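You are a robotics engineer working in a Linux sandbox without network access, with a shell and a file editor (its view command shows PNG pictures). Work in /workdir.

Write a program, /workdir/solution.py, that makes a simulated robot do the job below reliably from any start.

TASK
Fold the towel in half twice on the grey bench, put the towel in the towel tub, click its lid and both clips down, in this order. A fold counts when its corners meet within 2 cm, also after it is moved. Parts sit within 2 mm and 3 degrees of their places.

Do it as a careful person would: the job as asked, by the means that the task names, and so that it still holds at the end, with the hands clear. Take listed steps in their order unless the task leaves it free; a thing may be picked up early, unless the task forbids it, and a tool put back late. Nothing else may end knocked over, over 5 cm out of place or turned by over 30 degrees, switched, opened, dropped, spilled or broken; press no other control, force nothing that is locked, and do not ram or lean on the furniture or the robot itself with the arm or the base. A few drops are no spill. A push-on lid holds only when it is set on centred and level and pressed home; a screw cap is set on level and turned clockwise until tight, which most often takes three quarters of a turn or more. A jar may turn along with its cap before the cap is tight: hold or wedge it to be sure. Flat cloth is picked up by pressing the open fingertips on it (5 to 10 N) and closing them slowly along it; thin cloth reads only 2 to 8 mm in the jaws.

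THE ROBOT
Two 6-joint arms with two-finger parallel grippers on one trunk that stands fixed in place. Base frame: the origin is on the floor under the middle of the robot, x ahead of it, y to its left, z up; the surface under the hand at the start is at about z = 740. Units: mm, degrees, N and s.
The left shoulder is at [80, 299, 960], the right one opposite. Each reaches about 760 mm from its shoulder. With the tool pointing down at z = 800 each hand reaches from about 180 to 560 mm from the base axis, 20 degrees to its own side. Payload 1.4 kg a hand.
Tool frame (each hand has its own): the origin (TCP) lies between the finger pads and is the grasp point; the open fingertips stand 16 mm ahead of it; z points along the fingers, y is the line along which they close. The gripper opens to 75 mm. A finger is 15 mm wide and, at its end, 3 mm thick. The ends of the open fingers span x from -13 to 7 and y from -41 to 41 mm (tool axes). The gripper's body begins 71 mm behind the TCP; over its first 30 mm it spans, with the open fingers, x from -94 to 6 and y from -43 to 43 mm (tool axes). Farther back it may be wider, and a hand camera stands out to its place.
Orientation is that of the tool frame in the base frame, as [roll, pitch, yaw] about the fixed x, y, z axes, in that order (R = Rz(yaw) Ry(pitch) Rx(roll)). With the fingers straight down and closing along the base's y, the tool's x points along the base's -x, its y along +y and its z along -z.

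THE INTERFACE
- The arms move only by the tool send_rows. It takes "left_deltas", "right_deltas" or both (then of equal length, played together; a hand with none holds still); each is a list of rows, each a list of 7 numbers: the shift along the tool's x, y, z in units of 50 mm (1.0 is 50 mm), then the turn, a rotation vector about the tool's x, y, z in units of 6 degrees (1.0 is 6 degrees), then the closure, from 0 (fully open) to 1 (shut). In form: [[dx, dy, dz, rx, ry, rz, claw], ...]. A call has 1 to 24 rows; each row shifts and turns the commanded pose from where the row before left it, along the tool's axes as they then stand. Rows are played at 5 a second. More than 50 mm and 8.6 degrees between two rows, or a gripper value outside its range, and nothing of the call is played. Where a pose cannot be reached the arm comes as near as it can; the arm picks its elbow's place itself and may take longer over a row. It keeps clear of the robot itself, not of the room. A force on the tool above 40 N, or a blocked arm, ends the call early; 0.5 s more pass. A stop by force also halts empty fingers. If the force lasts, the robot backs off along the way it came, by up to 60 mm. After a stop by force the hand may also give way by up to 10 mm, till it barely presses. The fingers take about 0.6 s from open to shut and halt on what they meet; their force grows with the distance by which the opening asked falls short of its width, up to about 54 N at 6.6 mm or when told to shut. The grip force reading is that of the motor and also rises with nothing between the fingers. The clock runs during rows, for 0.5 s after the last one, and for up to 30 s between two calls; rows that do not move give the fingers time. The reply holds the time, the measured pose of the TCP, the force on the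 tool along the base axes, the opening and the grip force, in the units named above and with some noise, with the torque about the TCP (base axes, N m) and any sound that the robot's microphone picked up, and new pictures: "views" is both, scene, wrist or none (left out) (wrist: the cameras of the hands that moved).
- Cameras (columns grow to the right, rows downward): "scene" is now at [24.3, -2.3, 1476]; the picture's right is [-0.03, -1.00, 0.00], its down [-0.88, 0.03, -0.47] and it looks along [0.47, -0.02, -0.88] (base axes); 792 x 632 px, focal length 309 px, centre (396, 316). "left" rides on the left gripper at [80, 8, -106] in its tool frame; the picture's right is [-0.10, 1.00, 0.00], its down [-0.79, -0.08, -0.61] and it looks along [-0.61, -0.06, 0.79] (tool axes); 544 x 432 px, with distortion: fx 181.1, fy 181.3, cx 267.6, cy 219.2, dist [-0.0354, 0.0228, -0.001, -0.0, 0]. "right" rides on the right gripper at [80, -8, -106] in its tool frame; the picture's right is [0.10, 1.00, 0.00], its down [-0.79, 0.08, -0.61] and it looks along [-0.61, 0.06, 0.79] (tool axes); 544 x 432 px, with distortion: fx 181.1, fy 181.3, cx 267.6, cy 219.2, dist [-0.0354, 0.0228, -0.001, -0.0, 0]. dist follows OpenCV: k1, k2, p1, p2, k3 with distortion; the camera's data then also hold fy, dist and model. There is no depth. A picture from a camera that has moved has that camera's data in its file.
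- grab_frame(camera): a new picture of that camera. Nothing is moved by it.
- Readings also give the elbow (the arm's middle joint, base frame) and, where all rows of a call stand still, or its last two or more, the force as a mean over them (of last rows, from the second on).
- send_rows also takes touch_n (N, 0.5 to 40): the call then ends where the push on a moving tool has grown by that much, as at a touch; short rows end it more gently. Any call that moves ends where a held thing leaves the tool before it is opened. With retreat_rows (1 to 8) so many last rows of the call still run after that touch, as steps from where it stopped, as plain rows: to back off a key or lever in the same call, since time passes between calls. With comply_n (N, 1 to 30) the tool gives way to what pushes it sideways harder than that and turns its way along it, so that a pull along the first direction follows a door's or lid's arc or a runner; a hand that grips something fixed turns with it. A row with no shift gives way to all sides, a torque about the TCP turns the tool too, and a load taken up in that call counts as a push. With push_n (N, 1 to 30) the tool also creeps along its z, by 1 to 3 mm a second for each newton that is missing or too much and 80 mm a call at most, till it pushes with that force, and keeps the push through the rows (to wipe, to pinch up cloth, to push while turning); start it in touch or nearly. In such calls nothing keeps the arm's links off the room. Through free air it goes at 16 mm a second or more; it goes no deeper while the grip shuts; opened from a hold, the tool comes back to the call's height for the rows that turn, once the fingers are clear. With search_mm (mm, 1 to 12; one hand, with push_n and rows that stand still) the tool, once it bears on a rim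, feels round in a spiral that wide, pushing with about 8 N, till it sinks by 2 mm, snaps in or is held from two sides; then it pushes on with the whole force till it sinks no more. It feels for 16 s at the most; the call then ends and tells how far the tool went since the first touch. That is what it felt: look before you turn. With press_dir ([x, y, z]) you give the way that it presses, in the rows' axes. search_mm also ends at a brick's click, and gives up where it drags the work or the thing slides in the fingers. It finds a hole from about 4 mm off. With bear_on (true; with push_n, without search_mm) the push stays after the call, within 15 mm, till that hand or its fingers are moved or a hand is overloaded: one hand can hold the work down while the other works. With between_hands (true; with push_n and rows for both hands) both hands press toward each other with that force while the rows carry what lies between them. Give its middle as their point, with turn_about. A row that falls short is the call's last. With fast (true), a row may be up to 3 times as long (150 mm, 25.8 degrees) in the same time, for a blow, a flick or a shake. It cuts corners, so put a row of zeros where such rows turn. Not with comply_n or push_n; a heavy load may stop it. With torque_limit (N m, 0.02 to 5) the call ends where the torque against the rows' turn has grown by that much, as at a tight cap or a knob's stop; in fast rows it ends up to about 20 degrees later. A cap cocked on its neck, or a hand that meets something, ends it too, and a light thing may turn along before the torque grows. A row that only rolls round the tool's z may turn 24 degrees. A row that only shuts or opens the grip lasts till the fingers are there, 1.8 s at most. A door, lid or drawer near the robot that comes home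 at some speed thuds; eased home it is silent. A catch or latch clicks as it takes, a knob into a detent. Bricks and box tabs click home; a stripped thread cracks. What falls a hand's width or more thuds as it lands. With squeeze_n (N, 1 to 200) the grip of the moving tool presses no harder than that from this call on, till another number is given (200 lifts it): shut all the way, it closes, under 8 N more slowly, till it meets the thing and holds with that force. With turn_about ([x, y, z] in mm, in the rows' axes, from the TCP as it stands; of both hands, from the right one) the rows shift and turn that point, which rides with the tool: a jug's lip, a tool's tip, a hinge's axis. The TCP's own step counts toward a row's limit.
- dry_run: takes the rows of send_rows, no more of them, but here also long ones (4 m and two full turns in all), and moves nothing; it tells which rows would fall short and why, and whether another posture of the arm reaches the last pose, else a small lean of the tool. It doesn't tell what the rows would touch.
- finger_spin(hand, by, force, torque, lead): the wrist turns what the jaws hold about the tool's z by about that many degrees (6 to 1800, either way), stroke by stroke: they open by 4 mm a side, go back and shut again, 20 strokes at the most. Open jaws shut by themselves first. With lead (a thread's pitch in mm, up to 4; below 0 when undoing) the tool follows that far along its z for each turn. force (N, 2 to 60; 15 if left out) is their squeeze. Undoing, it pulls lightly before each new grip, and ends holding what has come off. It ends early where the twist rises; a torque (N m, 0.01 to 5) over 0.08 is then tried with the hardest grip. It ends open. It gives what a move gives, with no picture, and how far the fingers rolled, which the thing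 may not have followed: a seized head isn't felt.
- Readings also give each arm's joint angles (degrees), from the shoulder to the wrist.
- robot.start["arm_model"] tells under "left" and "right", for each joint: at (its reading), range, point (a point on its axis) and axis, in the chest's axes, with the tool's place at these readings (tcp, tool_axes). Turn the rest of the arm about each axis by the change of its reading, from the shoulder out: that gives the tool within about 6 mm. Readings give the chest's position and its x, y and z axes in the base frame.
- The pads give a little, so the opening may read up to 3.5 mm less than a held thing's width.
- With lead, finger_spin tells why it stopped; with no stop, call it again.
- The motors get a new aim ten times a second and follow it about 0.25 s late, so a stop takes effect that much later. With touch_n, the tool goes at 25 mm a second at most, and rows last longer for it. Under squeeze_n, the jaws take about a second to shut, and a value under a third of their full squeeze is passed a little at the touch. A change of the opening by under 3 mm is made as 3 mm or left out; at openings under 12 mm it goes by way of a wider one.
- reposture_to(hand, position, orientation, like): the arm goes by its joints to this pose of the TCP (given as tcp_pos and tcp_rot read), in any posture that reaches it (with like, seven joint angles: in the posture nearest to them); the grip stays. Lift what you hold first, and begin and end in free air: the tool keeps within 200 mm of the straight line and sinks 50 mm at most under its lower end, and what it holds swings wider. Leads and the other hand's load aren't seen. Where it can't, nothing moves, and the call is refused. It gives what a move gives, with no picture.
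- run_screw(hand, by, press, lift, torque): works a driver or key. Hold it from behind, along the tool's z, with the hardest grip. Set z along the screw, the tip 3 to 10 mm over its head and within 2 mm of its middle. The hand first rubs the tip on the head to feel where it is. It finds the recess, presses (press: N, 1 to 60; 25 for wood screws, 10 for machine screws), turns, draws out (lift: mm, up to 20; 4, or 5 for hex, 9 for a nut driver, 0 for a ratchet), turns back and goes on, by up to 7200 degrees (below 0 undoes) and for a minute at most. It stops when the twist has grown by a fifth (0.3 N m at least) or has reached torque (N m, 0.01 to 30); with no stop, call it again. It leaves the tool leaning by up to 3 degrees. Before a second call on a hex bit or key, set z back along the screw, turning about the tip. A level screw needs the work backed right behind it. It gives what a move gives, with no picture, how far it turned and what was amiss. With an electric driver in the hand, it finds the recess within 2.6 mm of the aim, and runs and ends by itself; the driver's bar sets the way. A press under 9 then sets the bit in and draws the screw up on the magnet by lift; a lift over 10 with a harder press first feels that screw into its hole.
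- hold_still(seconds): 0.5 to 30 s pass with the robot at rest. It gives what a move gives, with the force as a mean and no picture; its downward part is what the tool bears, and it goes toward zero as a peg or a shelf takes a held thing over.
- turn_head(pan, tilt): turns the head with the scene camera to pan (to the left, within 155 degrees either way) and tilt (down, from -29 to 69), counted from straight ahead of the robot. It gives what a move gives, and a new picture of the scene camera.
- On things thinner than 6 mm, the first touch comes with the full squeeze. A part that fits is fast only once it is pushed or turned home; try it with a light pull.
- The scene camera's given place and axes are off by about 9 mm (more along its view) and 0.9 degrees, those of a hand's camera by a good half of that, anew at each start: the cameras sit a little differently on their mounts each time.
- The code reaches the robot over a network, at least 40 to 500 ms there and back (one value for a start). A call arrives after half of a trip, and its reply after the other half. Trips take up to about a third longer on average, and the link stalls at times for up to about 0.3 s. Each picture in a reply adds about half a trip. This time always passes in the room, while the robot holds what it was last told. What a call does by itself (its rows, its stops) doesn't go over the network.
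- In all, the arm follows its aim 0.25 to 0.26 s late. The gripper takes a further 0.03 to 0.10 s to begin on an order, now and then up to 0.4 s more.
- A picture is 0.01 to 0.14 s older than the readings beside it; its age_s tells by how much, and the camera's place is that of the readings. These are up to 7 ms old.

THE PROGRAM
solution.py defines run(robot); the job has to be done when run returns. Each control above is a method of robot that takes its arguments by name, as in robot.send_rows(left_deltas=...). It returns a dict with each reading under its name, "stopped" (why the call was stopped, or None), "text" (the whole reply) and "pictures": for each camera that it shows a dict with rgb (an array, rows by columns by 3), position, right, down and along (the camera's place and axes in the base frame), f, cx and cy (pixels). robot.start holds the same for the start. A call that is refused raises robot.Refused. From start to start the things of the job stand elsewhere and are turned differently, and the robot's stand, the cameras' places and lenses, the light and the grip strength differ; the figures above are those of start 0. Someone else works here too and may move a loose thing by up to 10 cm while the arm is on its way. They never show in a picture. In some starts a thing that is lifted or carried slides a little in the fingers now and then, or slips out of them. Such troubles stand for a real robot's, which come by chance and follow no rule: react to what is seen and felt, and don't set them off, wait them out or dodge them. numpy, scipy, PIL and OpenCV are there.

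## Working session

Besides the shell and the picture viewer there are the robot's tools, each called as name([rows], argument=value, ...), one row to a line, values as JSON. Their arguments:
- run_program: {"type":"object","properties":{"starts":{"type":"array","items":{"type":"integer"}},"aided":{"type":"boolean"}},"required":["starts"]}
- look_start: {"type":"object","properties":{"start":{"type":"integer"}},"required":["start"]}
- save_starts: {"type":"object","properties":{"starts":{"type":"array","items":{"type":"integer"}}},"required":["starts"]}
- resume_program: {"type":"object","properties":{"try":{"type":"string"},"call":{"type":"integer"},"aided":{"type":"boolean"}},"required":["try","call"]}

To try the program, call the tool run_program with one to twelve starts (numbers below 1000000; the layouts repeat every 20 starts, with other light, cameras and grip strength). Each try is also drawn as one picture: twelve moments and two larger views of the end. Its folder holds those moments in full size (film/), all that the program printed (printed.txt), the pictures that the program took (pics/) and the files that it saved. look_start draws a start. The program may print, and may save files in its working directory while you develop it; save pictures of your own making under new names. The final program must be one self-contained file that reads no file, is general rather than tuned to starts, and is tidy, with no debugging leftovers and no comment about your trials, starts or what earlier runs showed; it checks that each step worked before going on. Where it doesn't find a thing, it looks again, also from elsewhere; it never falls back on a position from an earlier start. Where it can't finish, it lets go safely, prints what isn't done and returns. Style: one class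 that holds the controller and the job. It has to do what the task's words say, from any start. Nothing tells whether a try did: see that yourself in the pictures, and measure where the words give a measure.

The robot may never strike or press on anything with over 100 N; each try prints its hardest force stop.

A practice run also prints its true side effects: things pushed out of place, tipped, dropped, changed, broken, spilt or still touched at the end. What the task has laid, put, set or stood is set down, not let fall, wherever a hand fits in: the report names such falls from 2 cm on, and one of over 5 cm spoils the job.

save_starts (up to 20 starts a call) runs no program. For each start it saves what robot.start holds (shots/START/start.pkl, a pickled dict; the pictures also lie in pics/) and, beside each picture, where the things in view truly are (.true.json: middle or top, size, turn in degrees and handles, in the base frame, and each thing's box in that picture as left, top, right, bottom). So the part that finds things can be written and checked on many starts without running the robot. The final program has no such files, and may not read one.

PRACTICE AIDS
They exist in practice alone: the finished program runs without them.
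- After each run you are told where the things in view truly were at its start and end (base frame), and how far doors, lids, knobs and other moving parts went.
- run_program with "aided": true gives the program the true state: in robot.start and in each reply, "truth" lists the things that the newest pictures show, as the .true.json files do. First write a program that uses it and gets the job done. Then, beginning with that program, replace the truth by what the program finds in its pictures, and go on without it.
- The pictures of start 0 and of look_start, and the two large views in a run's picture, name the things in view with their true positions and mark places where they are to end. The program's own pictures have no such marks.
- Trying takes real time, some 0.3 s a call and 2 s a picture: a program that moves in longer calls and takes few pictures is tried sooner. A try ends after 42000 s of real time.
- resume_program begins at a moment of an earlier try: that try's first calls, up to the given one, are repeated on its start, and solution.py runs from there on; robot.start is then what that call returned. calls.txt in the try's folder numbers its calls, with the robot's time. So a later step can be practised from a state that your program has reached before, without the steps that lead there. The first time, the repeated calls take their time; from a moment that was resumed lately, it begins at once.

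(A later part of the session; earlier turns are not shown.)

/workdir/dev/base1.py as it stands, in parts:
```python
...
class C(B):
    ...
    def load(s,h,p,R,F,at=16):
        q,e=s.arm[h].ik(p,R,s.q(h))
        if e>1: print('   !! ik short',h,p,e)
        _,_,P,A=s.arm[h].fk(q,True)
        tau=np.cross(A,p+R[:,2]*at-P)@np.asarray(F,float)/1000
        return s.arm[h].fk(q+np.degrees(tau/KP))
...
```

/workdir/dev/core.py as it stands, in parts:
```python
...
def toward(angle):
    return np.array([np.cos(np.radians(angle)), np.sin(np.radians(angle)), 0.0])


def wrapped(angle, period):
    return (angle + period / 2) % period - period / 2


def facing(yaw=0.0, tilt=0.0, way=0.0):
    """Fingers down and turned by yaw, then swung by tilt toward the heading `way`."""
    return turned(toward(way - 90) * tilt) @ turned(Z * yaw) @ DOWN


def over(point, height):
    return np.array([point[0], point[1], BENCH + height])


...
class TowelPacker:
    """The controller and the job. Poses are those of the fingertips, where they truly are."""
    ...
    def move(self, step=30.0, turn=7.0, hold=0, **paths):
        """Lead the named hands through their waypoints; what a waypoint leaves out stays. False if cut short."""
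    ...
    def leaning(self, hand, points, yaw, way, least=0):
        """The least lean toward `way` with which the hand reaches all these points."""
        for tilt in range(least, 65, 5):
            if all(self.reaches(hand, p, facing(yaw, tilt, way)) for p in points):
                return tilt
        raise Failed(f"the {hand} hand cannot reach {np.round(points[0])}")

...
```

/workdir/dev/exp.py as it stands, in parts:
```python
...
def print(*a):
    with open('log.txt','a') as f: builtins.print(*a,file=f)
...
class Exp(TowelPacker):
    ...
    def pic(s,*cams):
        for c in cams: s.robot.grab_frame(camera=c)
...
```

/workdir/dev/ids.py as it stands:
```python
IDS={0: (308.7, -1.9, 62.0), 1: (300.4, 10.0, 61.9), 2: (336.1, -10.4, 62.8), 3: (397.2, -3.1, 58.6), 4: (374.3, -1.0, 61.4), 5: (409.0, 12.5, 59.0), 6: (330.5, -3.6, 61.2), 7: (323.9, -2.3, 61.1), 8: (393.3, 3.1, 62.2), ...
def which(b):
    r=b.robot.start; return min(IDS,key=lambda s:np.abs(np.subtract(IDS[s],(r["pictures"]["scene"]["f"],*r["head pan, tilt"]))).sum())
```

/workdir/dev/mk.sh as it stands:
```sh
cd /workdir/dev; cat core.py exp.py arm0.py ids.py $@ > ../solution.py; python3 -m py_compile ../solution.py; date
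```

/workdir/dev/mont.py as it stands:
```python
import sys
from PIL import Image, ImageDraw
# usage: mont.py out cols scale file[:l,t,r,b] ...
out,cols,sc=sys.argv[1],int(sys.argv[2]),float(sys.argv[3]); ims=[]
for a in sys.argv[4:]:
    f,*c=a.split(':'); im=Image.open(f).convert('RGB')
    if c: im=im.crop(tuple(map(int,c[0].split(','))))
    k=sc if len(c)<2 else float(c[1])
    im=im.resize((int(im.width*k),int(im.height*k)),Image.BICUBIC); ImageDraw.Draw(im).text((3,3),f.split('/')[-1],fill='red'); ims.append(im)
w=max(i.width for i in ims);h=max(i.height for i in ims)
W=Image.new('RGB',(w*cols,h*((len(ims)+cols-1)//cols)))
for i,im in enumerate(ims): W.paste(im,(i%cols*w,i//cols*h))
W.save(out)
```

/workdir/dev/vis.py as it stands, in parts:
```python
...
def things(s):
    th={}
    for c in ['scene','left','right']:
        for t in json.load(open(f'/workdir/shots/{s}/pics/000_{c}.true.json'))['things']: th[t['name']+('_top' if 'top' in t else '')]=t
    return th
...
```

run_program(starts=[0,1,4,6,7,8], aided=true)

```text
start 0: the program ran to its end; ended at 80 s after 40 calls; force stops 0; side effects: none; picture: runs/008_start0/film.png
truly, at the start (base frame, mm): towel middle [389.0, -105.0, 742.0], its own corners [[247.0, -282.0, 743.0], [527.0, -281.0, 741.0], [538.0, 70.0, 741.0], [243.0, 71.0, 741.0]], 95% lying open; grey bench top [469.0, 350.0, 740.0], turned -90.0 degrees; towel tub top [608.0, 284.0, 744.0], turned -103.0 degrees; towel tub middle [608.0, 284.0, 769.0], turned -103.0 degrees; blue tub lid middle [340.0, 230.0, 758.0], turned 95.0 degrees; right tub clip middle [328.0, 362.0, 754.0], turned to 99.8 degrees (shut 0.0, open 100.0); left tub clip middle [352.0, 98.0, 754.0], turned to 99.8 degrees (shut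 0.0, open 100.0); crumpled t-shirt middle [372.0, 545.0, 770.0], its own corners (two of the hem, then the upper outer ends) [[295.0, 565.0, 742.0], [361.0, 516.0, 744.0], [360.0, 459.0, 741.0], [317.0, 634.0, 741.0]], the middle of its top edge [471.0, 520.0, 749.0], 18% lying open
truly, at the end (base frame, mm): towel middle [358.0, -91.0, 746.0], its own corners [[266.0, -161.0, 745.0], [299.0, -183.0, 741.0], [274.0, -167.0, 741.0], [282.0, -152.0, 741.0]], 27% lying open; grey bench top [469.0, 350.0, 740.0], turned -90.0 degrees; towel tub top [608.0, 284.0, 744.0], turned -103.0 degrees; towel tub middle [608.0, 284.0, 769.0], turned -103.0 degrees; blue tub lid middle [340.0, 230.0, 758.0], turned 95.0 degrees; crumpled t-shirt middle [372.0, 545.0, 770.0], its own corners (two of the hem, then the upper outer ends) [[295.0, 565.0, 742.0], [361.0, 516.0, 744.0], [360.0, 459.0, 741.0], [317.0, 634.0, 741.0]], the middle of its top edge [471.0, 520.0, 749.0], 18% lying open; right tub clip middle [328.0, 362.0, 754.0], turned to 99.8 degrees (shut 0.0, open 100.0); folded orange t-shirt middle [372.0, 835.0, 771.0], turned -89.0 degrees; folded orange t-shirt middle [381.0, 828.0, 750.0], turned -91.0 degrees
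truly, parts that move: right tub clip turns from 0 (shut) to 100 (open) degrees: 99.8 at the start, 99.8 to 99.8 on the way, 99.8 at the end; left tub clip turns from 0 (shut) to 100 (open) degrees: 99.8 at the start, 99.8 to 99.8 on the way, 99.8 at the end

start 1: the program ran to its end; ended at 68 s after 40 calls; force stops 0; side effects: none; picture: runs/008_start1/film.png
truly, at the start (base frame, mm): towel middle [389.0, -105.0, 742.0], its own corners [[247.0, -282.0, 743.0], [527.0, -281.0, 741.0], [538.0, 70.0, 741.0], [243.0, 71.0, 741.0]], 95% lying open; grey bench top [469.0, 350.0, 740.0], turned -90.0 degrees; towel tub top [600.0, 241.0, 744.0], turned -95.0 degrees; towel tub middle [600.0, 241.0, 769.0], turned -95.0 degrees; blue tub lid middle [337.0, 254.0, 758.0], turned -92.0 degrees; right tub clip middle [333.0, 121.0, 754.0], turned to 99.9 degrees (shut 0.0, open 100.0); left tub clip middle [340.0, 386.0, 754.0], turned to 99.9 degrees (shut 0.0, open 100.0); crumpled t-shirt middle [372.0, 545.0, 770.0], its own corners (two of the hem, then the upper outer ends) [[295.0, 565.0, 742.0], [361.0, 516.0, 744.0], [360.0, 459.0, 741.0], [317.0, 634.0, 741.0]], the middle of its top edge [471.0, 520.0, 749.0], 18% lying open
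truly, at the end (base frame, mm): towel middle [358.0, -97.0, 747.0], its own corners [[402.0, -199.0, 741.0], [422.0, -188.0, 743.0], [440.0, -171.0, 741.0], [424.0, -177.0, 743.0]], 27% lying open; grey bench top [469.0, 350.0, 740.0], turned -90.0 degrees; towel tub top [600.0, 241.0, 744.0], turned -95.0 degrees; towel tub middle [600.0, 241.0, 769.0], turned -95.0 degrees; blue tub lid middle [337.0, 254.0, 758.0], turned -92.0 degrees; crumpled t-shirt middle [372.0, 545.0, 770.0], its own corners (two of the hem, then the upper outer ends) [[295.0, 565.0, 742.0], [361.0, 516.0, 744.0], [360.0, 459.0, 741.0], [317.0, 634.0, 741.0]], the middle of its top edge [471.0, 520.0, 749.0], 18% lying open; left tub clip middle [340.0, 386.0, 754.0], turned to 99.9 degrees (shut 0.0, open 100.0); folded orange t-shirt middle [372.0, 835.0, 771.0], turned -89.0 degrees; folded orange t-shirt middle [381.0, 828.0, 750.0], turned -91.0 degrees
truly, parts that move: right tub clip turns from 0 (shut) to 100 (open) degrees: 99.9 at the start, 99.9 to 99.9 on the way, 99.9 at the end; left tub clip turns from 0 (shut) to 100 (open) degrees: 99.9 at the start, 99.9 to 99.9 on the way, 99.9 at the end

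start 4: the program ran to its end; ended at 78 s after 40 calls; force stops 0; side effects: none; picture: runs/008_start4/film.png
truly, at the start (base frame, mm): towel middle [389.0, -155.0, 742.0], its own corners [[247.0, -332.0, 743.0], [527.0, -331.0, 741.0], [538.0, 20.0, 741.0], [243.0, 21.0, 741.0]], 95% lying open; grey bench top [469.0, 300.0, 740.0], turned -90.0 degrees; towel tub top [599.0, 161.0, 744.0], turned 96.0 degrees; towel tub middle [599.0, 161.0, 769.0], turned 96.0 degrees; blue tub lid middle [336.0, 170.0, 758.0], turned -86.0 degrees; crumpled t-shirt middle [372.0, 495.0, 770.0], its own corners (two of the hem, then the upper outer ends) [[295.0, 515.0, 742.0], [361.0, 466.0, 744.0], [360.0, 409.0, 741.0], [317.0, 584.0, 741.0]], the middle of its top edge [471.0, 470.0, 749.0], 18% lying open; right tub clip middle [345.0, 38.0, 754.0], turned to 99.9 degrees (shut 0.0, open 100.0); left tub clip middle [328.0, 303.0, 754.0], turned to 99.9 degrees (shut 0.0, open 100.0); folded orange t-shirt middle [372.0, 785.0, 771.0], turned -89.0 degrees; folded orange t-shirt middle [381.0, 778.0, 750.0], turned -91.0 degrees
truly, at the end (base frame, mm): towel middle [350.0, -164.0, 753.0], its own corners [[282.0, -236.0, 741.0], [317.0, -306.0, 741.0], [373.0, -100.0, 741.0], [298.0, -190.0, 741.0]], 26% lying open; grey bench top [469.0, 300.0, 740.0], turned -90.0 degrees; towel tub top [599.0, 161.0, 744.0], turned 96.0 degrees; towel tub middle [599.0, 161.0, 769.0], turned 96.0 degrees; blue tub lid middle [336.0, 170.0, 758.0], turned -86.0 degrees; crumpled t-shirt middle [372.0, 495.0, 770.0], its own corners (two of the hem, then the upper outer ends) [[295.0, 515.0, 742.0], [361.0, 466.0, 744.0], [360.0, 409.0, 741.0],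 [317.0, 584.0, 741.0]], the middle of its top edge [471.0, 470.0, 749.0], 18% lying open; folded orange t-shirt middle [372.0, 785.0, 771.0], turned -89.0 degrees; left tub clip middle [328.0, 303.0, 754.0], turned to 99.9 degrees (shut 0.0, open 100.0); folded orange t-shirt middle [381.0, 778.0, 750.0], turned -91.0 degrees
truly, parts that move: right tub clip turns from 0 (shut) to 100 (open) degrees: 99.9 at the start, 99.9 to 99.9 on the way, 99.9 at the end; left tub clip turns from 0 (shut) to 100 (open) degrees: 99.9 at the start, 99.9 to 99.9 on the way, 99.9 at the end

start 6: the program ran to its end; ended at 81 s after 40 calls; force stops 0; side effects: none; picture: runs/008_start6/film.png
truly, at the start (base frame, mm): towel middle [389.0, -155.0, 742.0], its own corners [[247.0, -332.0, 743.0], [527.0, -331.0, 741.0], [538.0, 20.0, 741.0], [243.0, 21.0, 741.0]], 95% lying open; grey bench top [469.0, 300.0, 740.0], turned -90.0 degrees; towel tub top [614.0, 160.0, 744.0], turned 168.0 degrees; towel tub middle [614.0, 160.0, 769.0], turned 168.0 degrees; blue tub lid middle [332.0, 173.0, 758.0], turned -92.0 degrees; right tub clip middle [327.0, 40.0, 754.0], turned to 99.9 degrees (shut 0.0, open 100.0); left tub clip middle [337.0, 305.0, 754.0], turned to 99.9 degrees (shut 0.0, open 100.0); crumpled t-shirt middle [372.0, 495.0, 770.0], its own corners (two of the hem, then the upper outer ends) [[295.0, 515.0, 742.0], [361.0, 466.0, 744.0], [360.0, 409.0, 741.0], [317.0, 584.0, 741.0]], the middle of its top edge [471.0, 470.0, 749.0], 18% lying open
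truly, at the end (base frame, mm): towel middle [362.0, -164.0, 749.0], its own corners [[339.0, -312.0, 741.0], [438.0, -231.0, 749.0], [439.0, -201.0, 741.0], [362.0, -104.0, 741.0]], 30% lying open; grey bench top [469.0, 300.0, 740.0], turned -90.0 degrees; towel tub top [614.0, 160.0, 744.0], turned 168.0 degrees; towel tub middle [614.0, 160.0, 769.0], turned 168.0 degrees; blue tub lid middle [332.0, 173.0, 758.0], turned -92.0 degrees; crumpled t-shirt middle [372.0, 495.0, 770.0], its own corners (two of the hem, then the upper outer ends) [[295.0, 515.0, 742.0], [361.0, 466.0, 744.0], [360.0, 409.0, 741.0], [317.0, 584.0, 741.0]], the middle of its top edge [471.0, 470.0, 749.0], 18% lying open; folded orange t-shirt middle [372.0, 785.0, 771.0], turned -89.0 degrees; folded orange t-shirt middle [381.0, 778.0, 750.0], turned -91.0 degrees; left tub clip middle [337.0, 305.0, 754.0], turned to 99.9 degrees (shut 0.0, open 100.0)
truly, parts that move: right tub clip turns from 0 (shut) to 100 (open) degrees: 99.9 at the start, 99.9 to 99.9 on the way, 99.9 at the end; left tub clip turns from 0 (shut) to 100 (open) degrees: 99.9 at the start, 99.9 to 99.9 on the way, 99.9 at the end

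start 7: the program ran to its end; ended at 80 s after 40 calls; force stops 0; side effects: none; picture: runs/008_start7/film.png
truly, at the start (base frame, mm): towel middle [389.0, -155.0, 742.0], its own corners [[247.0, -332.0, 743.0], [527.0, -331.0, 741.0], [538.0, 20.0, 741.0], [243.0, 21.0, 741.0]], 95% lying open; grey bench top [469.0, 300.0, 740.0], turned -90.0 degrees; towel tub top [595.0, 138.0, 744.0], turned -3.0 degrees; towel tub middle [595.0, 138.0, 769.0], turned -3.0 degrees; blue tub lid middle [339.0, 156.0, 758.0], turned -94.0 degrees; right tub clip middle [331.0, 24.0, 754.0], turned to 99.9 degrees (shut 0.0, open 100.0); left tub clip middle [347.0, 289.0, 754.0], turned to 99.9 degrees (shut 0.0, open 100.0); crumpled t-shirt middle [372.0, 495.0, 770.0], its own corners (two of the hem, then the upper outer ends) [[295.0, 515.0, 742.0], [361.0, 466.0, 744.0], [360.0, 409.0, 741.0], [317.0, 584.0, 741.0]], the middle of its top edge [471.0, 470.0, 749.0], 18% lying open
truly, at the end (base frame, mm): towel middle [355.0, -166.0, 750.0], its own corners [[244.0, -220.0, 742.0], [381.0, -308.0, 741.0], [382.0, -102.0, 741.0], [283.0, -192.0, 741.0]], 31% lying open; grey bench top [469.0, 300.0, 740.0], turned -90.0 degrees; towel tub top [595.0, 138.0, 744.0], turned -3.0 degrees; towel tub middle [595.0, 138.0, 769.0], turned -3.0 degrees; blue tub lid middle [339.0, 156.0, 758.0], turned -94.0 degrees; crumpled t-shirt middle [372.0, 495.0, 770.0], its own corners (two of the hem, then the upper outer ends) [[295.0, 515.0, 742.0], [361.0, 466.0, 744.0], [360.0, 409.0, 741.0], [317.0, 584.0, 741.0]], the middle of its top edge [471.0, 470.0, 749.0], 18% lying open; folded orange t-shirt middle [372.0, 785.0, 771.0], turned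 -89.0 degrees; folded orange t-shirt middle [381.0, 778.0, 750.0], turned -91.0 degrees; left tub clip middle [347.0, 289.0, 754.0], turned to 99.9 degrees (shut 0.0, open 100.0)
truly, parts that move: right tub clip turns from 0 (shut) to 100 (open) degrees: 99.9 at the start, 99.9 to 99.9 on the way, 99.9 at the end; left tub clip turns from 0 (shut) to 100 (open) degrees: 99.9 at the start, 99.9 to 99.9 on the way, 99.9 at the end

start 8: the program ran to its end; ended at 78 s after 40 calls; force stops 0; side effects: none; picture: runs/008_start8/film.png
truly, at the start (base frame, mm): towel middle [413.0, -111.0, 742.0], its own corners [[268.0, -286.0, 743.0], [549.0, -289.0, 741.0], [564.0, 62.0, 741.0], [269.0, 67.0, 741.0]], 94% lying open; grey bench top [469.0, 300.0, 740.0], turned -90.0 degrees; towel tub top [602.0, 266.0, 744.0], turned -3.0 degrees; towel tub middle [602.0, 266.0, 769.0], turned -3.0 degrees; blue tub lid middle [335.0, 210.0, 758.0], turned -97.0 degrees; crumpled t-shirt middle [372.0, 495.0, 770.0], its own corners (two of the hem, then the upper outer ends) [[295.0, 515.0, 742.0], [361.0, 466.0, 744.0], [360.0, 409.0, 741.0], [317.0, 584.0, 741.0]], the middle of its top edge [471.0, 470.0, 749.0], 18% lying open; right tub clip middle [319.0, 79.0, 754.0], turned to 99.9 degrees (shut 0.0, open 100.0); left tub clip middle [351.0, 342.0, 754.0], turned to 99.9 degrees (shut 0.0, open 100.0); folded orange t-shirt middle [372.0, 785.0, 771.0], turned -89.0 degrees; folded orange t-shirt middle [381.0, 778.0, 750.0], turned -91.0 degrees
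truly, at the end (base frame, mm): towel middle [372.0, -88.0, 751.0], its own corners [[404.0, -194.0, 741.0], [411.0, -180.0, 752.0], [451.0, -142.0, 741.0], [371.0, -134.0, 742.0]], 26% lying open; grey bench top [469.0, 300.0, 740.0], turned -90.0 degrees; towel tub top [602.0, 266.0, 744.0], turned -3.0 degrees; towel tub middle [602.0, 266.0, 769.0], turned -3.0 degrees; blue tub lid middle [335.0, 210.0, 758.0], turned -97.0 degrees; crumpled t-shirt middle [372.0, 495.0, 770.0], its own corners (two of the hem, then the upper outer ends) [[295.0, 515.0, 742.0], [361.0, 466.0, 744.0], [360.0, 409.0, 741.0], [317.0, 584.0, 741.0]], the middle of its top edge [471.0, 470.0, 749.0], 18% lying open; left tub clip middle [351.0, 342.0, 754.0], turned to 99.9 degrees (shut 0.0, open 100.0); folded orange t-shirt middle [372.0, 785.0, 771.0], turned -89.0 degrees; folded orange t-shirt middle [381.0, 778.0, 750.0], turned -91.0 degrees
truly, parts that move: right tub clip turns from 0 (shut) to 100 (open) degrees: 99.9 at the start, 99.9 to 99.9 on the way, 99.9 at the end; left tub clip turns from 0 (shut) to 100 (open) degrees: 99.9 at the start, 99.9 to 99.9 on the way, 99.9 at the end
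```

```bash
cd /workdir; cat runs/008_start0/log.txt; for s in 1 4 6 7 8; do echo $s; grep -E 'pinch|hang|fold|>>|Err' runs/008_start$s/log.txt | sed 's/\[\[.*\]\]//'; done; python3 dev/mont.py pics/z.png 4 0.72 $(ls runs/008_start0/pics/*right.png | tail -n +3 | sed 's/$/:0,0,544,340/') $(ls runs/008_start0/pics/*scene.png | tail -3 | sed 's/$/:300,220,560,390:1.5/')
```

```text
[np.float64(0.7410714285714286), np.float64(0.6436781609195402)]
[np.float64(0.6607142857142857), np.float64(0.9080459770114943)]
{'left': 0, 'right': 0}
[np.float64(0.20535714285714285), np.float64(0.4827586206896552)]
[np.float64(0.0), np.float64(0.4827586206896552)]
TW #6 t11 r48 before [[247, -282, 743], [527, -281, 741], [538, 70, 741], [243, 71, 741]] d01,32,03,12: 280 295 353 351 top 764.0 0.95 op 49.6 50.2
{'right': array([ 399.2, -248.1,  741. ]), 'left': array([392.1,  39.1, 741. ])}
TW #9 t25 r328 pinch [[286, -291, 743], [518, -281, 741], [522, 76, 741], [258, 67, 741]] d01,32,03,12: 232 264 359 357 top 765.0 0.85 op 1.9 6.8
TW #11 t28 r415 half [[320, -292, 743], [472, -286, 741], [483, 67, 741], [306, 66, 741]] d01,32,03,12: 152 177 358 353 top 843.0 0.54 op 1.9 6.5
TW #12 t32 r493 hang [[256, -292, 767], [260, -287, 765], [247, 70, 745], [241, 65, 745]] d01,32,03,12: 6 7 357 357 top 898.0 0.12 op 1.9 6.5
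TW #15 t35 r563 touch [[272, -292, 742], [277, -287, 741], [254, 70, 741], [247, 64, 741]] d01,32,03,12: 7 9 356 357 top 857.0 0.23 op 1.9 6.2
TW #16 t38 r662 laid [[308, -294, 745], [309, -289, 741], [293, 69, 741], [288, 63, 742]] d01,32,03,12: 6 7 357 358 top 763.0 0.46 op 1.9 6.2
TW #18 t40 r702 open [[308, -294, 745], [310, -289, 741], [293, 68, 741], [287, 62, 742]] d01,32,03,12: 6 8 356 357 top 759.0 0.48 op 30.1 30.4
TW #19 t42 r740 fold1 [[308, -294, 745], [310, -289, 741], [293, 68, 741], [287, 62, 742]] d01,32,03,12: 6 8 356 357 top 759.0 0.49 op 30.1 30.4
0
TW #26 t57 r907 pinch [[270, -250, 745], [276, -258, 741], [283, 50, 741], [279, 39, 742]] d01,32,03,12: 10 11 289 308 top 781.0 0.44 op 30.1 2.2
TW #28 t61 r1012 half [[262, -181, 744], [270, -200, 741], [274, -5, 741], [270, -16, 742]] d01,32,03,12: 20 11 165 195 top 851.0 0.33 op 30.1 2.2
TW #30 t64 r1104 hang [[267, -235, 775], [300, -223, 744], [273, -222, 750], [281, -219, 753]] d01,32,03,12: 46 9 30 27 top 927.0 0.08 op 30.1 2.2
TW #33 t67 r1186 touch [[280, -192, 744], [306, -225, 741], [279, -207, 741], [295, -194, 741]] d01,32,03,12: 42 20 15 32 top 883.0 0.14 op 30.1 2.2
TW #34 t71 r1270 laid [[267, -159, 745], [299, -182, 741], [274, -167, 741], [282, -152, 741]] d01,32,03,12: 39 17 17 29 top 784.0 0.26 op 30.1 2.2
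TW #36 t73 r1305 open [[266, -161, 745], [299, -183, 741], [274, -167, 741], [282, -152, 741]] d01,32,03,12: 39 17 18 29 top 779.0 0.26 op 30.1 30.1
TW #37 t75 r1345 fold2 [[266, -161, 745], [299, -183, 741], [274, -167, 741], [282, -152, 741]] d01,32,03,12: 39 17 18 29 top 769.0 0.27 op 30.1 30.1
TW #40 t79 r1367 end [[266, -161, 745], [299, -183, 741], [274, -167, 741], [282, -152, 741]] d01,32,03,12: 39 17 18 29 top 769.0 0.27 op 30.1 30.1
1
   >> 9 ['stopped in row 7 (right hand): the held thing left the tool; the commanded pose is now the measured one']
TW #9 t18 r208 pinch  d01,32,03,12: 237 268 357 355 top 765.0 0.86 op 2.2 5.9
TW #12 t23 r347 hang  d01,32,03,12: 13 30 355 354 top 889.0 0.15 op 1.9 2.5
TW #19 t32 r575 fold1  d01,32,03,12: 44 15 357 354 top 774.0 0.5 op 29.8 30.4
TW #26 t49 r862 pinch  d01,32,03,12: 45 11 304 295 top 778.0 0.41 op 29.8 3.1
TW #30 t55 r1041 hang  d01,32,03,12: 27 16 35 29 top 925.0 0.07 op 29.8 3.1
TW #37 t64 r1285 fold2  d01,32,03,12: 22 17 31 24 top 781.0 0.27 op 29.8 30.1
4
   >> 9 ['stopped in row 9 (left hand): the held thing left the tool; the commanded pose is now the measured one']
TW #9 t18 r203 pinch  d01,32,03,12: 234 269 354 353 top 770.0 0.84 op 14.0 11.2
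TW #12 t24 r349 hang  d01,32,03,12: 27 14 355 350 top 898.0 0.11 op 2.0 2.2
TW #19 t33 r550 fold1  d01,32,03,12: 36 11 358 355 top 767.0 0.53 op 30.0 30.2
TW #26 t58 r1071 pinch  d01,32,03,12: 40 10 305 315 top 765.0 0.46 op 30.0 9.8
TW #30 t64 r1217 hang  d01,32,03,12: 90 114 27 202 top 916.0 0.2 op 30.0 8.2
TW #37 t75 r1402 fold2  d01,32,03,12: 78 117 48 213 top 790.0 0.26 op 30.0 30.2
6
TW #9 t25 r382 pinch  d01,32,03,12: 205 236 354 355 top 774.0 0.75 op 2.1 8.7
TW #12 t31 r539 hang  d01,32,03,12: 24 24 347 345 top 895.0 0.16 op 2.1 8.4
TW #19 t42 r852 fold1  d01,32,03,12: 10 5 358 355 top 772.0 0.49 op 30.3 30.3
   >> 26 ['stopped in row 3 (right hand): the held thing left the tool; the commanded pose is now the measured one']
TW #26 t58 r1011 pinch  d01,32,03,12: 11 3 352 343 top 775.0 0.48 op 30.3 32.4
TW #30 t64 r1161 hang  d01,32,03,12: 65 120 197 36 top 922.0 0.19 op 30.3 1.8
TW #37 t76 r1396 fold2  d01,32,03,12: 128 123 209 31 top 778.0 0.3 op 30.3 30.0
7
TW #9 t24 r345 pinch  d01,32,03,12: 263 262 355 353 top 763.0 0.87 op 1.8 6.3
TW #12 t31 r538 hang  d01,32,03,12: 23 13 350 333 top 896.0 0.11 op 1.8 2.1
TW #19 t41 r826 fold1  d01,32,03,12: 14 6 350 347 top 765.0 0.49 op 30.0 30.0
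TW #26 t58 r1066 pinch  d01,32,03,12: 14 13 305 314 top 769.0 0.44 op 30.0 8.7
TW #30 t65 r1237 hang  d01,32,03,12: 48 141 42 203 top 923.0 0.2 op 30.0 8.4
TW #37 t76 r1445 fold2  d01,32,03,12: 162 133 48 206 top 783.0 0.31 op 30.0 30.6
8
TW #9 t24 r350 pinch  d01,32,03,12: 234 244 356 356 top 770.0 0.8 op 7.9 2.2
TW #12 t29 r488 hang  d01,32,03,12: 44 20 349 345 top 900.0 0.12 op 7.6 2.2
TW #19 t40 r747 fold1  d01,32,03,12: 5 54 348 346 top 759.0 0.48 op 30.6 30.2
TW #26 t55 r999 pinch  d01,32,03,12: 6 58 315 301 top 768.0 0.43 op 30.6 9.0
TW #30 t63 r1197 hang  d01,32,03,12: 13 81 53 54 top 929.0 0.09 op 30.6 2.9
TW #37 t73 r1419 fold2  d01,32,03,12: 19 80 68 56 top 775.0 0.26 op 30.6 29.9
```

View /workdir/pics/z.png

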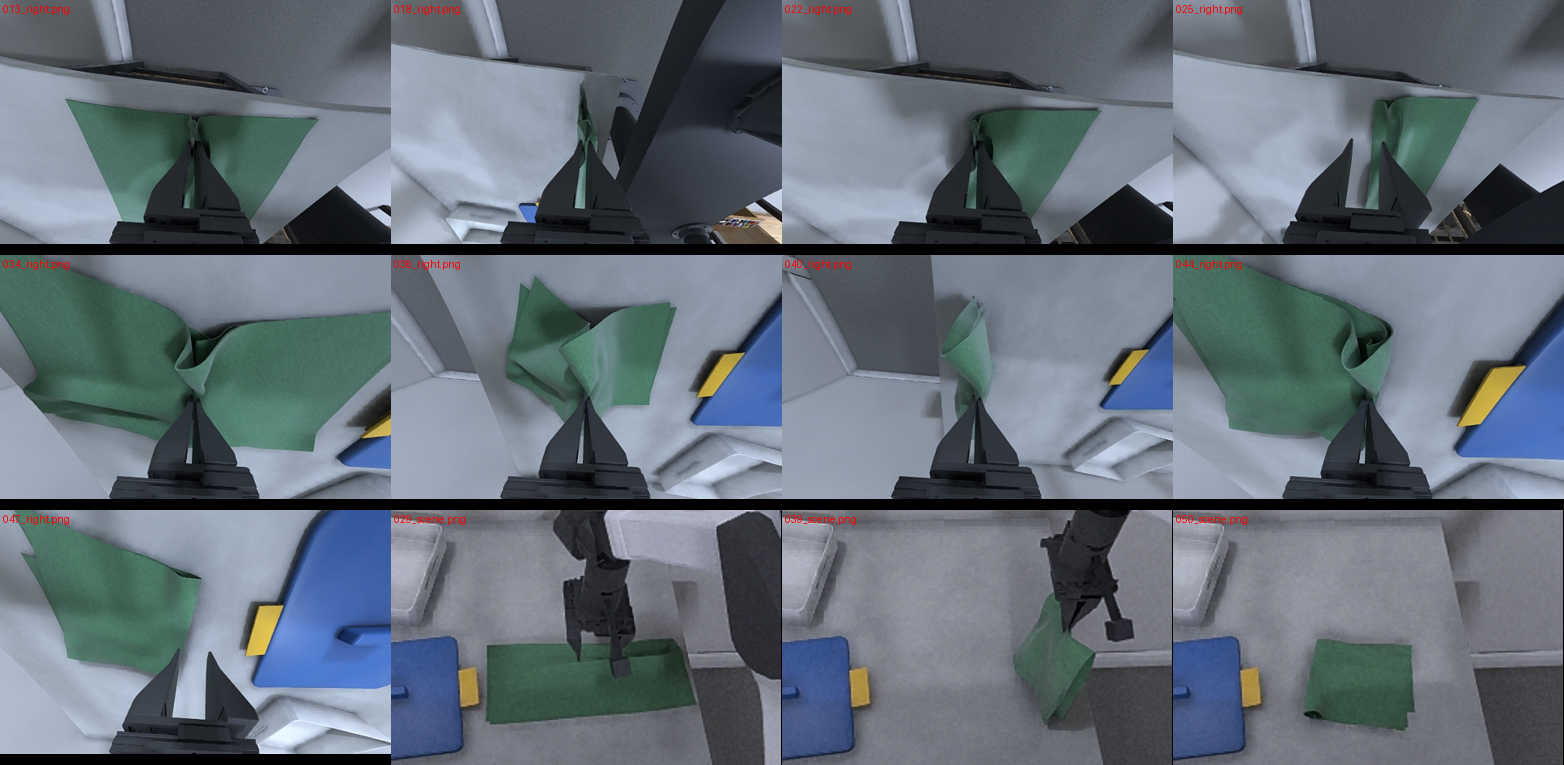

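```bash
cd /workdir; L=""; for k in 3 5 7; do for s in 0 1 4 6 7 8; do L="$L $(ls runs/008_start$s/pics/*right.png | sed -n ${k}p):215,105,325,255"; done; done; python3 dev/mont.py pics/z.png 6 2.4 $L; for s in 0 1 4 6 7 8; do grep -E "^\{|before|#9 " runs/008_start$s/log.txt | cut -c1-125; done
```

```text
{'left': 0, 'right': 0}
TW #6 t11 r48 before [[247, -282, 743], [527, -281, 741], [538, 70, 741], [243, 71, 741]] d01,32,03,12: 280 295 353 351 top 7
{'right': array([ 399.2, -248.1,  741. ]), 'left': array([392.1,  39.1, 741. ])}
TW #9 t25 r328 pinch [[286, -291, 743], [518, -281, 741], [522, 76, 741], [258, 67, 741]] d01,32,03,12: 232 264 359 357 top 7
{'left': 0, 'right': 0}
TW #6 t10 r43 before [[247, -282, 743], [527, -281, 741], [538, 70, 741], [243, 71, 741]] d01,32,03,12: 280 295 353 351 top 7
{'right': array([ 402.5, -248.5,  741. ]), 'left': array([393. ,  40.5, 741. ])}
TW #9 t18 r208 pinch [[283, -290, 744], [520, -281, 741], [526, 74, 741], [258, 67, 741]] d01,32,03,12: 237 268 357 355 top 7
{'left': 0, 'right': 0}
TW #6 t10 r41 before [[247, -332, 743], [527, -331, 741], [538, 20, 741], [243, 21, 741]] d01,32,03,12: 280 295 353 351 top 7
{'right': array([ 406.8, -304.5,  741. ]), 'left': array([403.2, -14.3, 741. ])}
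TW #9 t18 r203 pinch [[270, -335, 744], [504, -334, 741], [525, 19, 741], [256, 19, 741]] d01,32,03,12: 234 269 354 353 top 7
{'left': 5, 'right': 0}
TW #6 t11 r46 before [[247, -332, 743], [527, -331, 741], [538, 20, 741], [243, 21, 741]] d01,32,03,12: 280 295 353 351 top 7
{'right': array([ 400.9, -270.7,  741. ]), 'left': array([395.5, -43.4, 741. ])}
TW #9 t25 r382 pinch [[296, -339, 743], [501, -332, 741], [510, 23, 741], [274, 15, 741]] d01,32,03,12: 205 236 354 355 top 7
{'left': 5, 'right': 0}
TW #6 t10 r48 before [[247, -332, 743], [527, -331, 741], [538, 20, 741], [243, 21, 741]] d01,32,03,12: 280 295 353 351 top 7
{'right': array([ 406.9, -271.3,  741. ]), 'left': array([407. , -43.8, 741. ])}
TW #9 t24 r345 pinch [[261, -333, 743], [524, -328, 741], [524, 25, 741], [262, 22, 741]] d01,32,03,12: 263 262 355 353 top 7
{'left': 0, 'right': 0}
TW #6 t10 r43 before [[268, -286, 743], [549, -289, 741], [564, 62, 741], [269, 67, 741]] d01,32,03,12: 281 295 353 351 top 7
{'right': array([ 422.5, -244.7,  741. ]), 'left': array([422.2,  15.9, 741. ])}
TW #9 t24 r350 pinch [[294, -289, 743], [528, -288, 741], [537, 68, 741], [293, 67, 741]] d01,32,03,12: 234 244 356 356 top 7
```

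View /workdir/pics/z.png

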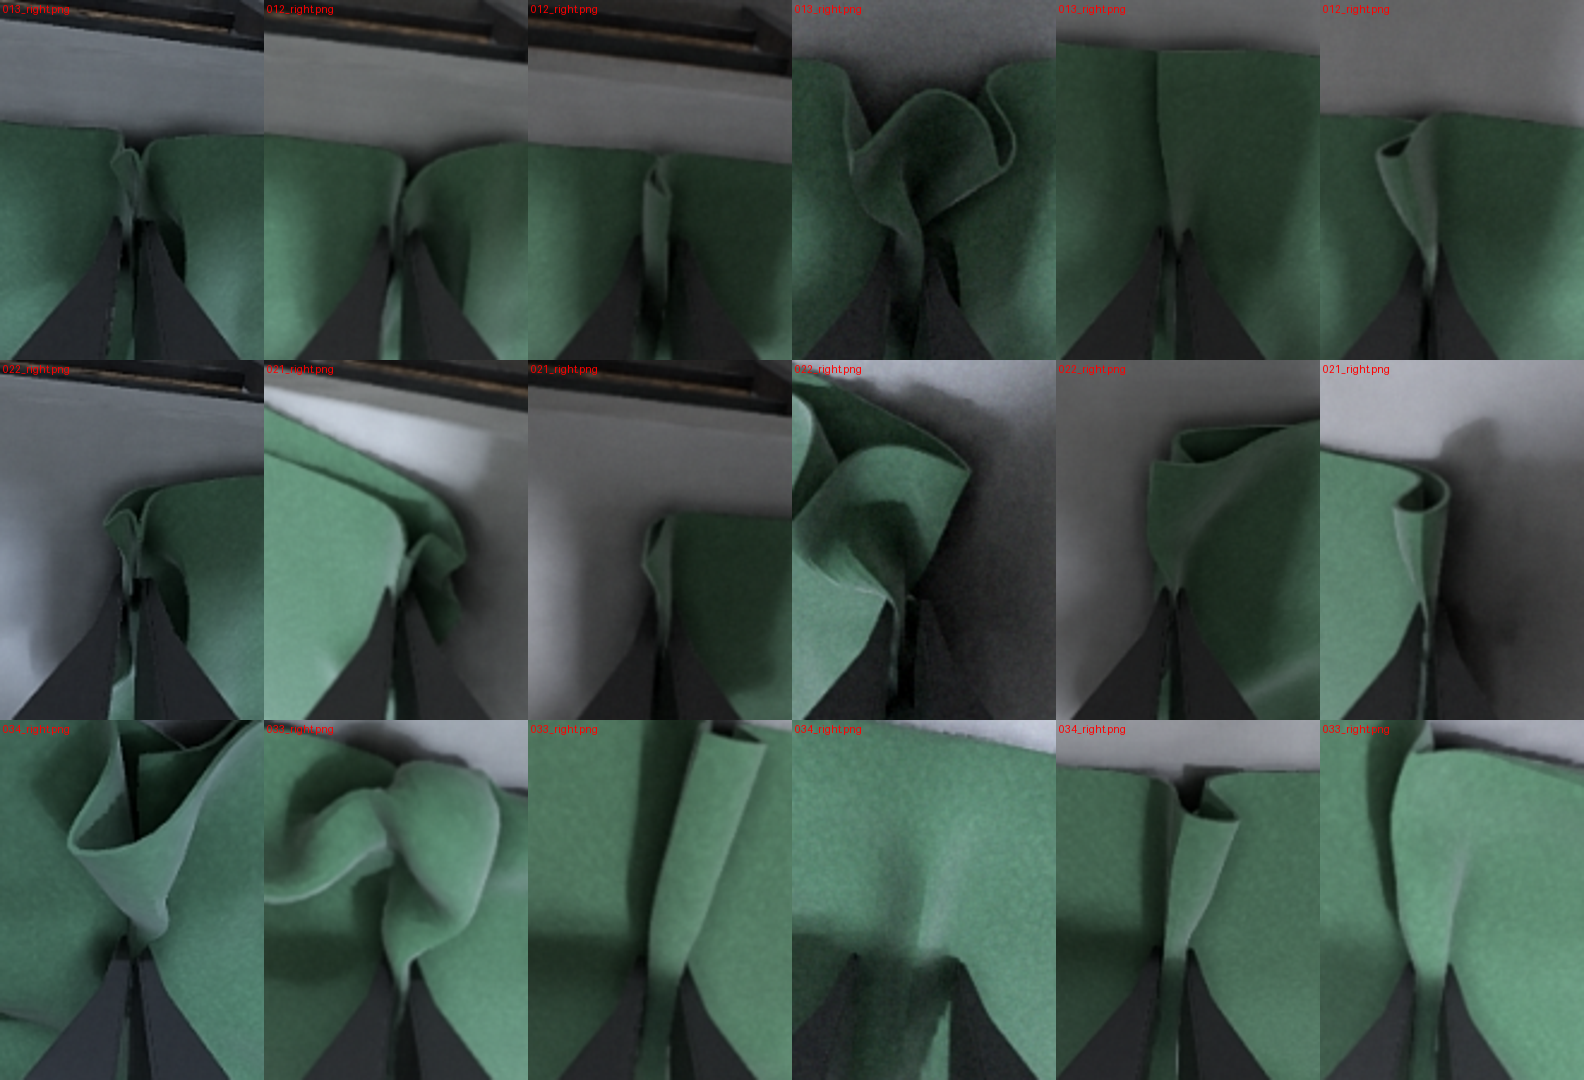

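```bash
cd /workdir; L=""; for k in 8 9 11; do for s in 1 4 6 7 8; do L="$L $(ls runs/008_start$s/pics/*right.png | sed -n ${k}p):$([ $k = 11 ] && echo 0,0,330,260 || echo 110,0,440,260)"; done; done; for s in 1 4 6 7 8; do L="$L $(ls runs/008_start$s/pics/*scene.png | tail -3 | head -1):320,230,580,430:1.27"; done;  python3 dev/mont.py pics/z.png 5 1 $L;  for s in 4 7; do tail -8 runs/008_start$s/log.txt | head -3| cut -c1-125; done
```

```text
TW #26 t58 r1071 pinch [[261, -298, 741], [299, -313, 741], [285, 2, 741], [276, 7, 741]] d01,32,03,12: 40 10 305 315 top 765
TW #28 t61 r1155 half [[242, -242, 741], [303, -316, 741], [295, 0, 741], [266, -57, 741]] d01,32,03,12: 95 63 186 316 top 85
TW #30 t64 r1217 hang [[278, -229, 741], [289, -319, 741], [370, -133, 741], [305, -227, 743]] d01,32,03,12: 90 114 27 202 to
TW #26 t58 r1066 pinch [[282, -320, 743], [296, -318, 741], [277, -4, 741], [269, -15, 742]] d01,32,03,12: 14 13 305 314 top 
TW #28 t61 r1163 half [[246, -253, 744], [297, -318, 741], [286, -15, 741], [263, -70, 741]] d01,32,03,12: 82 59 183 303 top 
TW #30 t65 r1237 hang [[272, -284, 748], [298, -324, 741], [372, -134, 741], [284, -244, 754]] d01,32,03,12: 48 141 42 203 to
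```

View /workdir/pics/z.png

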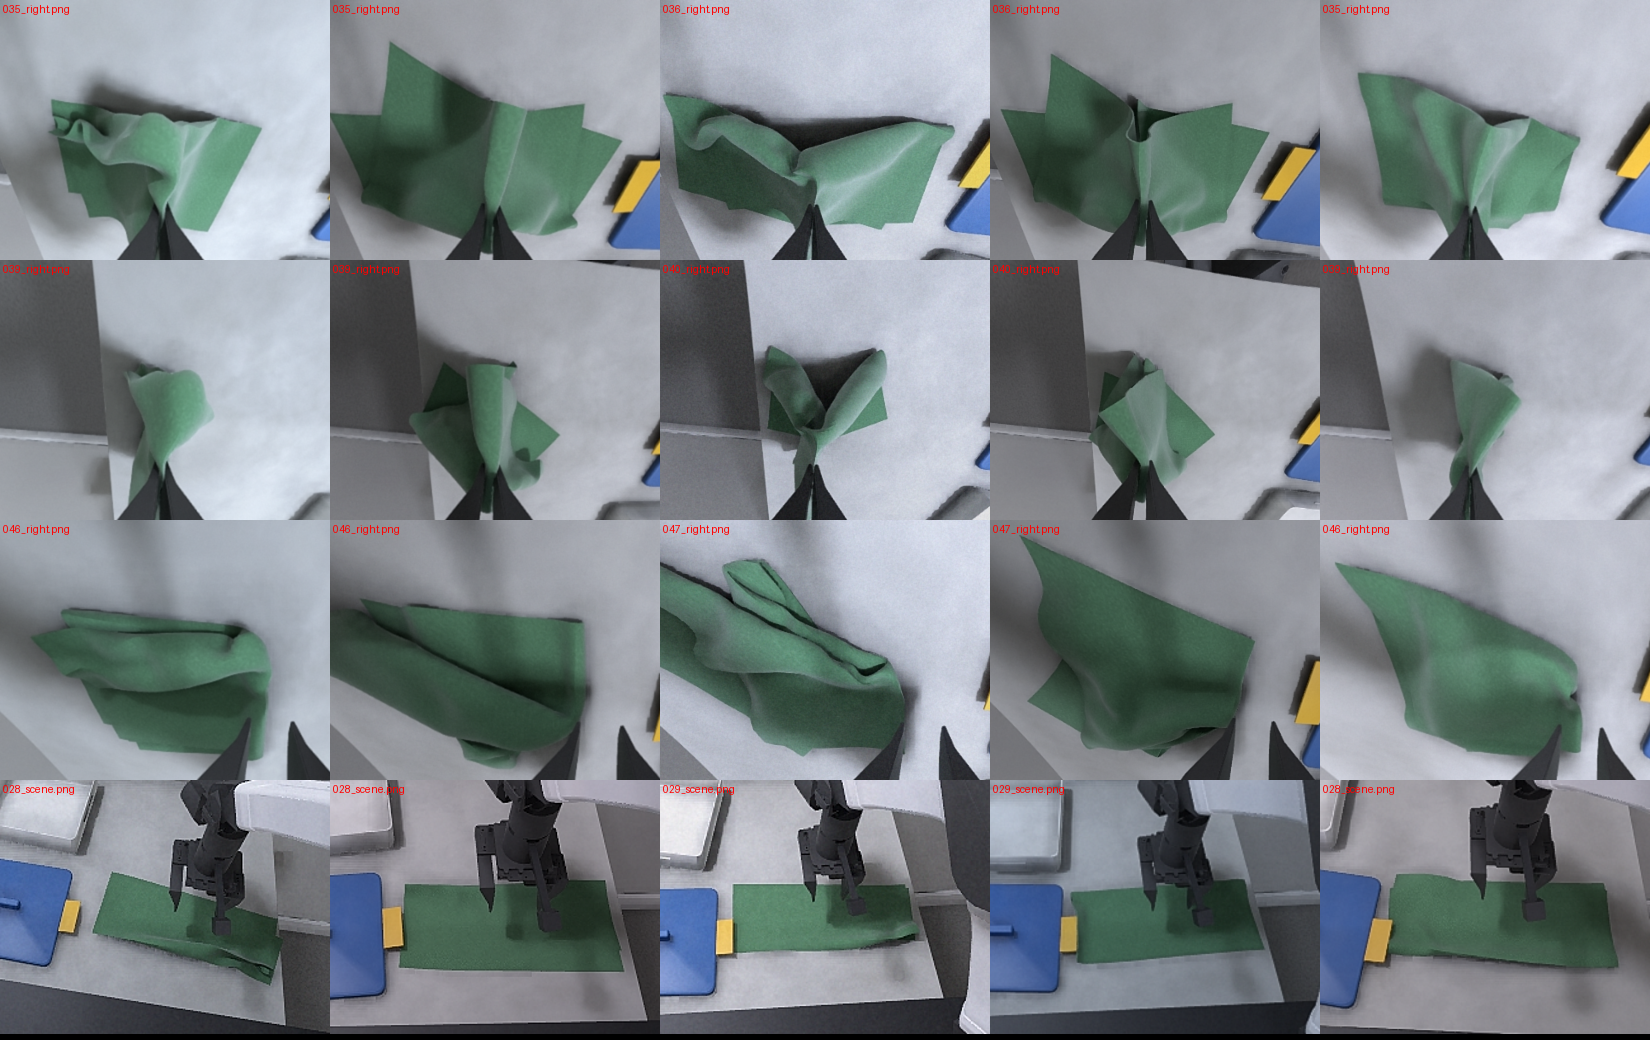

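```bash
cd /workdir; cut -c1-110 runs/008_start0/calls.txt | sed -n '6,14p;25,28p'; python3 - <<'E'
import pickle
L,_=pickle.load(open('runs/008_start0/log.pkl','rb'))
print([l for l in L[9][2]['text'].split('\n') if not l.startswith(('left','right','chest'))], len(L[9][1]['left_deltas']))
print([l for l in L[26][2]['text'].split('\n') if not l.startswith(('left','right','chest'))])
E
grep TOWEL runs/005_start6/log.txt | tail -9 | cut -c1-170; for s in 1 8; do grep -E "#1[2-9] " runs/008_start$s/log.txt | cut -c1-130; done
```

```text
6 12.0 s grab_frame
7 14.4 s send_rows
8 16.4 s send_rows
9 24.8 s send_rows
10 25.0 s grab_frame
11 27.9 s send_rows
12 31.6 s send_rows
13 31.9 s grab_frame
14 32.2 s grab_frame
25 54.4 s send_rows
26 57.2 s send_rows
27 57.5 s grab_frame
28 60.6 s send_rows
['t: 24.8', 'head pan, tilt: [-1.9, 62.0]'] 9
['t: 57.2', 'head pan, tilt: [-1.9, 62.0]']
TW #12 t23 r347 hang [[493, -295, 766], [499, -284, 762], [502, 70, 746], [474, 59, 741]] d01,32,03,12: 13 30 355 354 top 889.0 0.
TW #15 t26 r414 touch [[444, -296, 741], [478, -287, 741], [509, 64, 741], [476, 52, 741]] d01,32,03,12: 35 35 349 352 top 847.0 0
TW #16 t29 r500 laid [[383, -301, 741], [422, -289, 741], [454, 67, 741], [452, 51, 741]] d01,32,03,12: 40 16 358 357 top 772.0 0.
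TW #18 t30 r532 open [[378, -301, 741], [421, -290, 741], [455, 63, 741], [453, 48, 741]] d01,32,03,12: 44 15 356 354 top 773.0 0.
TW #19 t32 r575 fold1 [[355, -307, 741], [399, -298, 741], [457, 52, 741], [454, 37, 741]] d01,32,03,12: 44 15 357 354 top 774.0 0
TW #12 t29 r488 hang [[465, -287, 742], [497, -289, 773], [499, 56, 753], [484, 62, 741]] d01,32,03,12: 44 20 349 345 top 900.0 0.
TW #15 t32 r557 touch [[468, -288, 741], [479, -289, 756], [487, 63, 741], [431, 63, 741]] d01,32,03,12: 18 56 352 352 top 859.0 0
TW #16 t35 r660 laid [[426, -286, 741], [425, -286, 746], [441, 60, 744], [387, 61, 741]] d01,32,03,12: 5 54 349 346 top 773.0 0.4
TW #18 t37 r707 open [[426, -285, 741], [425, -286, 746], [441, 60, 743], [387, 61, 741]] d01,32,03,12: 5 54 348 346 top 771.0 0.4
TW #19 t40 r747 fold1 [[426, -285, 741], [425, -286, 746], [441, 60, 743], [387, 61, 741]] d01,32,03,12: 5 54 348 346 top 759.0 0.grep: runs/005_start6/log.txt: No such file or directory
```

```bash
cd /workdir/dev; cat > e6.py <<'E'
def main(b):
    for yl,tl,yr,tr in ((-90,30,90,30),(-90,35,90,35),(-90,35,90,20),(-90,35,-90,35),(-90,30,-90,30),(-90,35,-90,20),(-90,20,-90,35)):
        b.move(45,8,left=dict(p=np.array([400,120,900.]),R=facing(yl,tl,-90),opening=60),right=dict(p=np.array([400,-300,900.]),R=facing(0,0,90),opening=60))
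        b.move(45,8,left=dict(p=np.array([400,0,900.])),right=dict(p=np.array([400,-220,900.]),R=facing(yr,tr,90),opening=60))
        R=b.sent['right'][1]
        print(yl,tl,yr,tr,b.robot.r.dry_run(right_deltas=[[*(R.T@Y*10/50).tolist(),0,0,0,.2]]*20)['text'][:300])
        if tl==30: b.pic('scene','left','right')
E
sh mk.sh e6.py; cat > r1.py <<'E'
from core import *
import pickle
from vis import things
class Rb: start=pickle.load(open('/workdir/shots/0/start.pkl','rb'))
b=TowelPacker(Rb())
def lean(*a):
    try: return b.leaning(*a)
    except Failed: return 99
if __name__=='__main__':
  for s in range(20):
    th=things(s); c=np.array(th['towel']['own_corners']); g=(c[2]+c[3])/2-Y*30; t=np.array(th['towel tub']['centre']); a=wrapped(th['towel tub']['yaw'],90)
    print(s,g[:2],lean('left',[g],-90,-90),lean('left',[g+Z*70],-90,-90),'tub',t[:2],a,[lean('left',[over(t+toward(a+90)*y,z)],a,a) for y,z in ((-100,240),(-90,180),(70,30),(90,180),(-70,30))])
E
python3 r1.py
```

```text
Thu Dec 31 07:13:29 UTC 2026
0 [390.5  40.5] 0 0 tub [608. 284.] -13.0 [30, 25, 20, 30, 15]
1 [390.5  40.5] 0 0 tub [600. 241.] -5.0 [35, 25, 15, 25, 15]
2 [340.5 -59.5] 0 0 tub [569. 120.] 2.0 [45, 35, 10, 20, 25]
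3 [465.5 -66.5] 15 20 tub [652. 154.] -21.0 [45, 40, 35, 45, 30]
4 [390.5  -9.5] 0 0 tub [599. 161.] 6.0 [45, 40, 15, 25, 25]
5 [420.5 104. ] 0 0 tub [672. 378.] -8.0 [40, 35, 40, 50, 30]
6 [390.5  -9.5] 0 0 tub [614. 160.] -12.0 [40, 35, 20, 30, 25]
7 [390.5  -9.5] 0 0 tub [595. 138.] -3.0 [45, 35, 15, 25, 25]
8 [416.5  34.5] 0 0 tub [602. 266.] -3.0 [35, 25, 15, 25, 15]
9 [486.5 106. ] 0 0 tub [657. 331.] -10.0 [40, 35, 35, 45, 25]
10 [402.5 -21. ] 0 0 tub [584. 193.] 3.0 [40, 30, 10, 20, 20]
11 [456.5 -12.5] 5 5 tub [653. 190.] -9.0 [45, 40, 30, 40, 30]
12 [375.   39.5] 0 0 tub [602. 313.] 9.0 [35, 30, 15, 25, 20]
13 [417. 114.] 0 0 tub [643. 328.] -7.0 [35, 30, 30, 40, 25]
14 [421.5  -3.5] 0 0 tub [643. 203.] 9.0 [50, 45, 20, 30, 35]
15 [519.5  -9.5] 20 25 tub [696. 251.] 6.0 [55, 50, 35, 40, 40]
16 [395.5  29. ] 0 0 tub [600. 267.] 5.0 [35, 30, 15, 25, 20]
17 [447.5 -23. ] 5 5 tub [607. 186.] 6.0 [45, 40, 15, 25, 25]
18 [474. 141.] 0 0 tub [646. 409.] -11.0 [35, 30, 35, 50, 25]
19 [365.5 -45. ] 0 0 tub [620. 154.] -2.0 [45, 40, 20, 30, 30]
```

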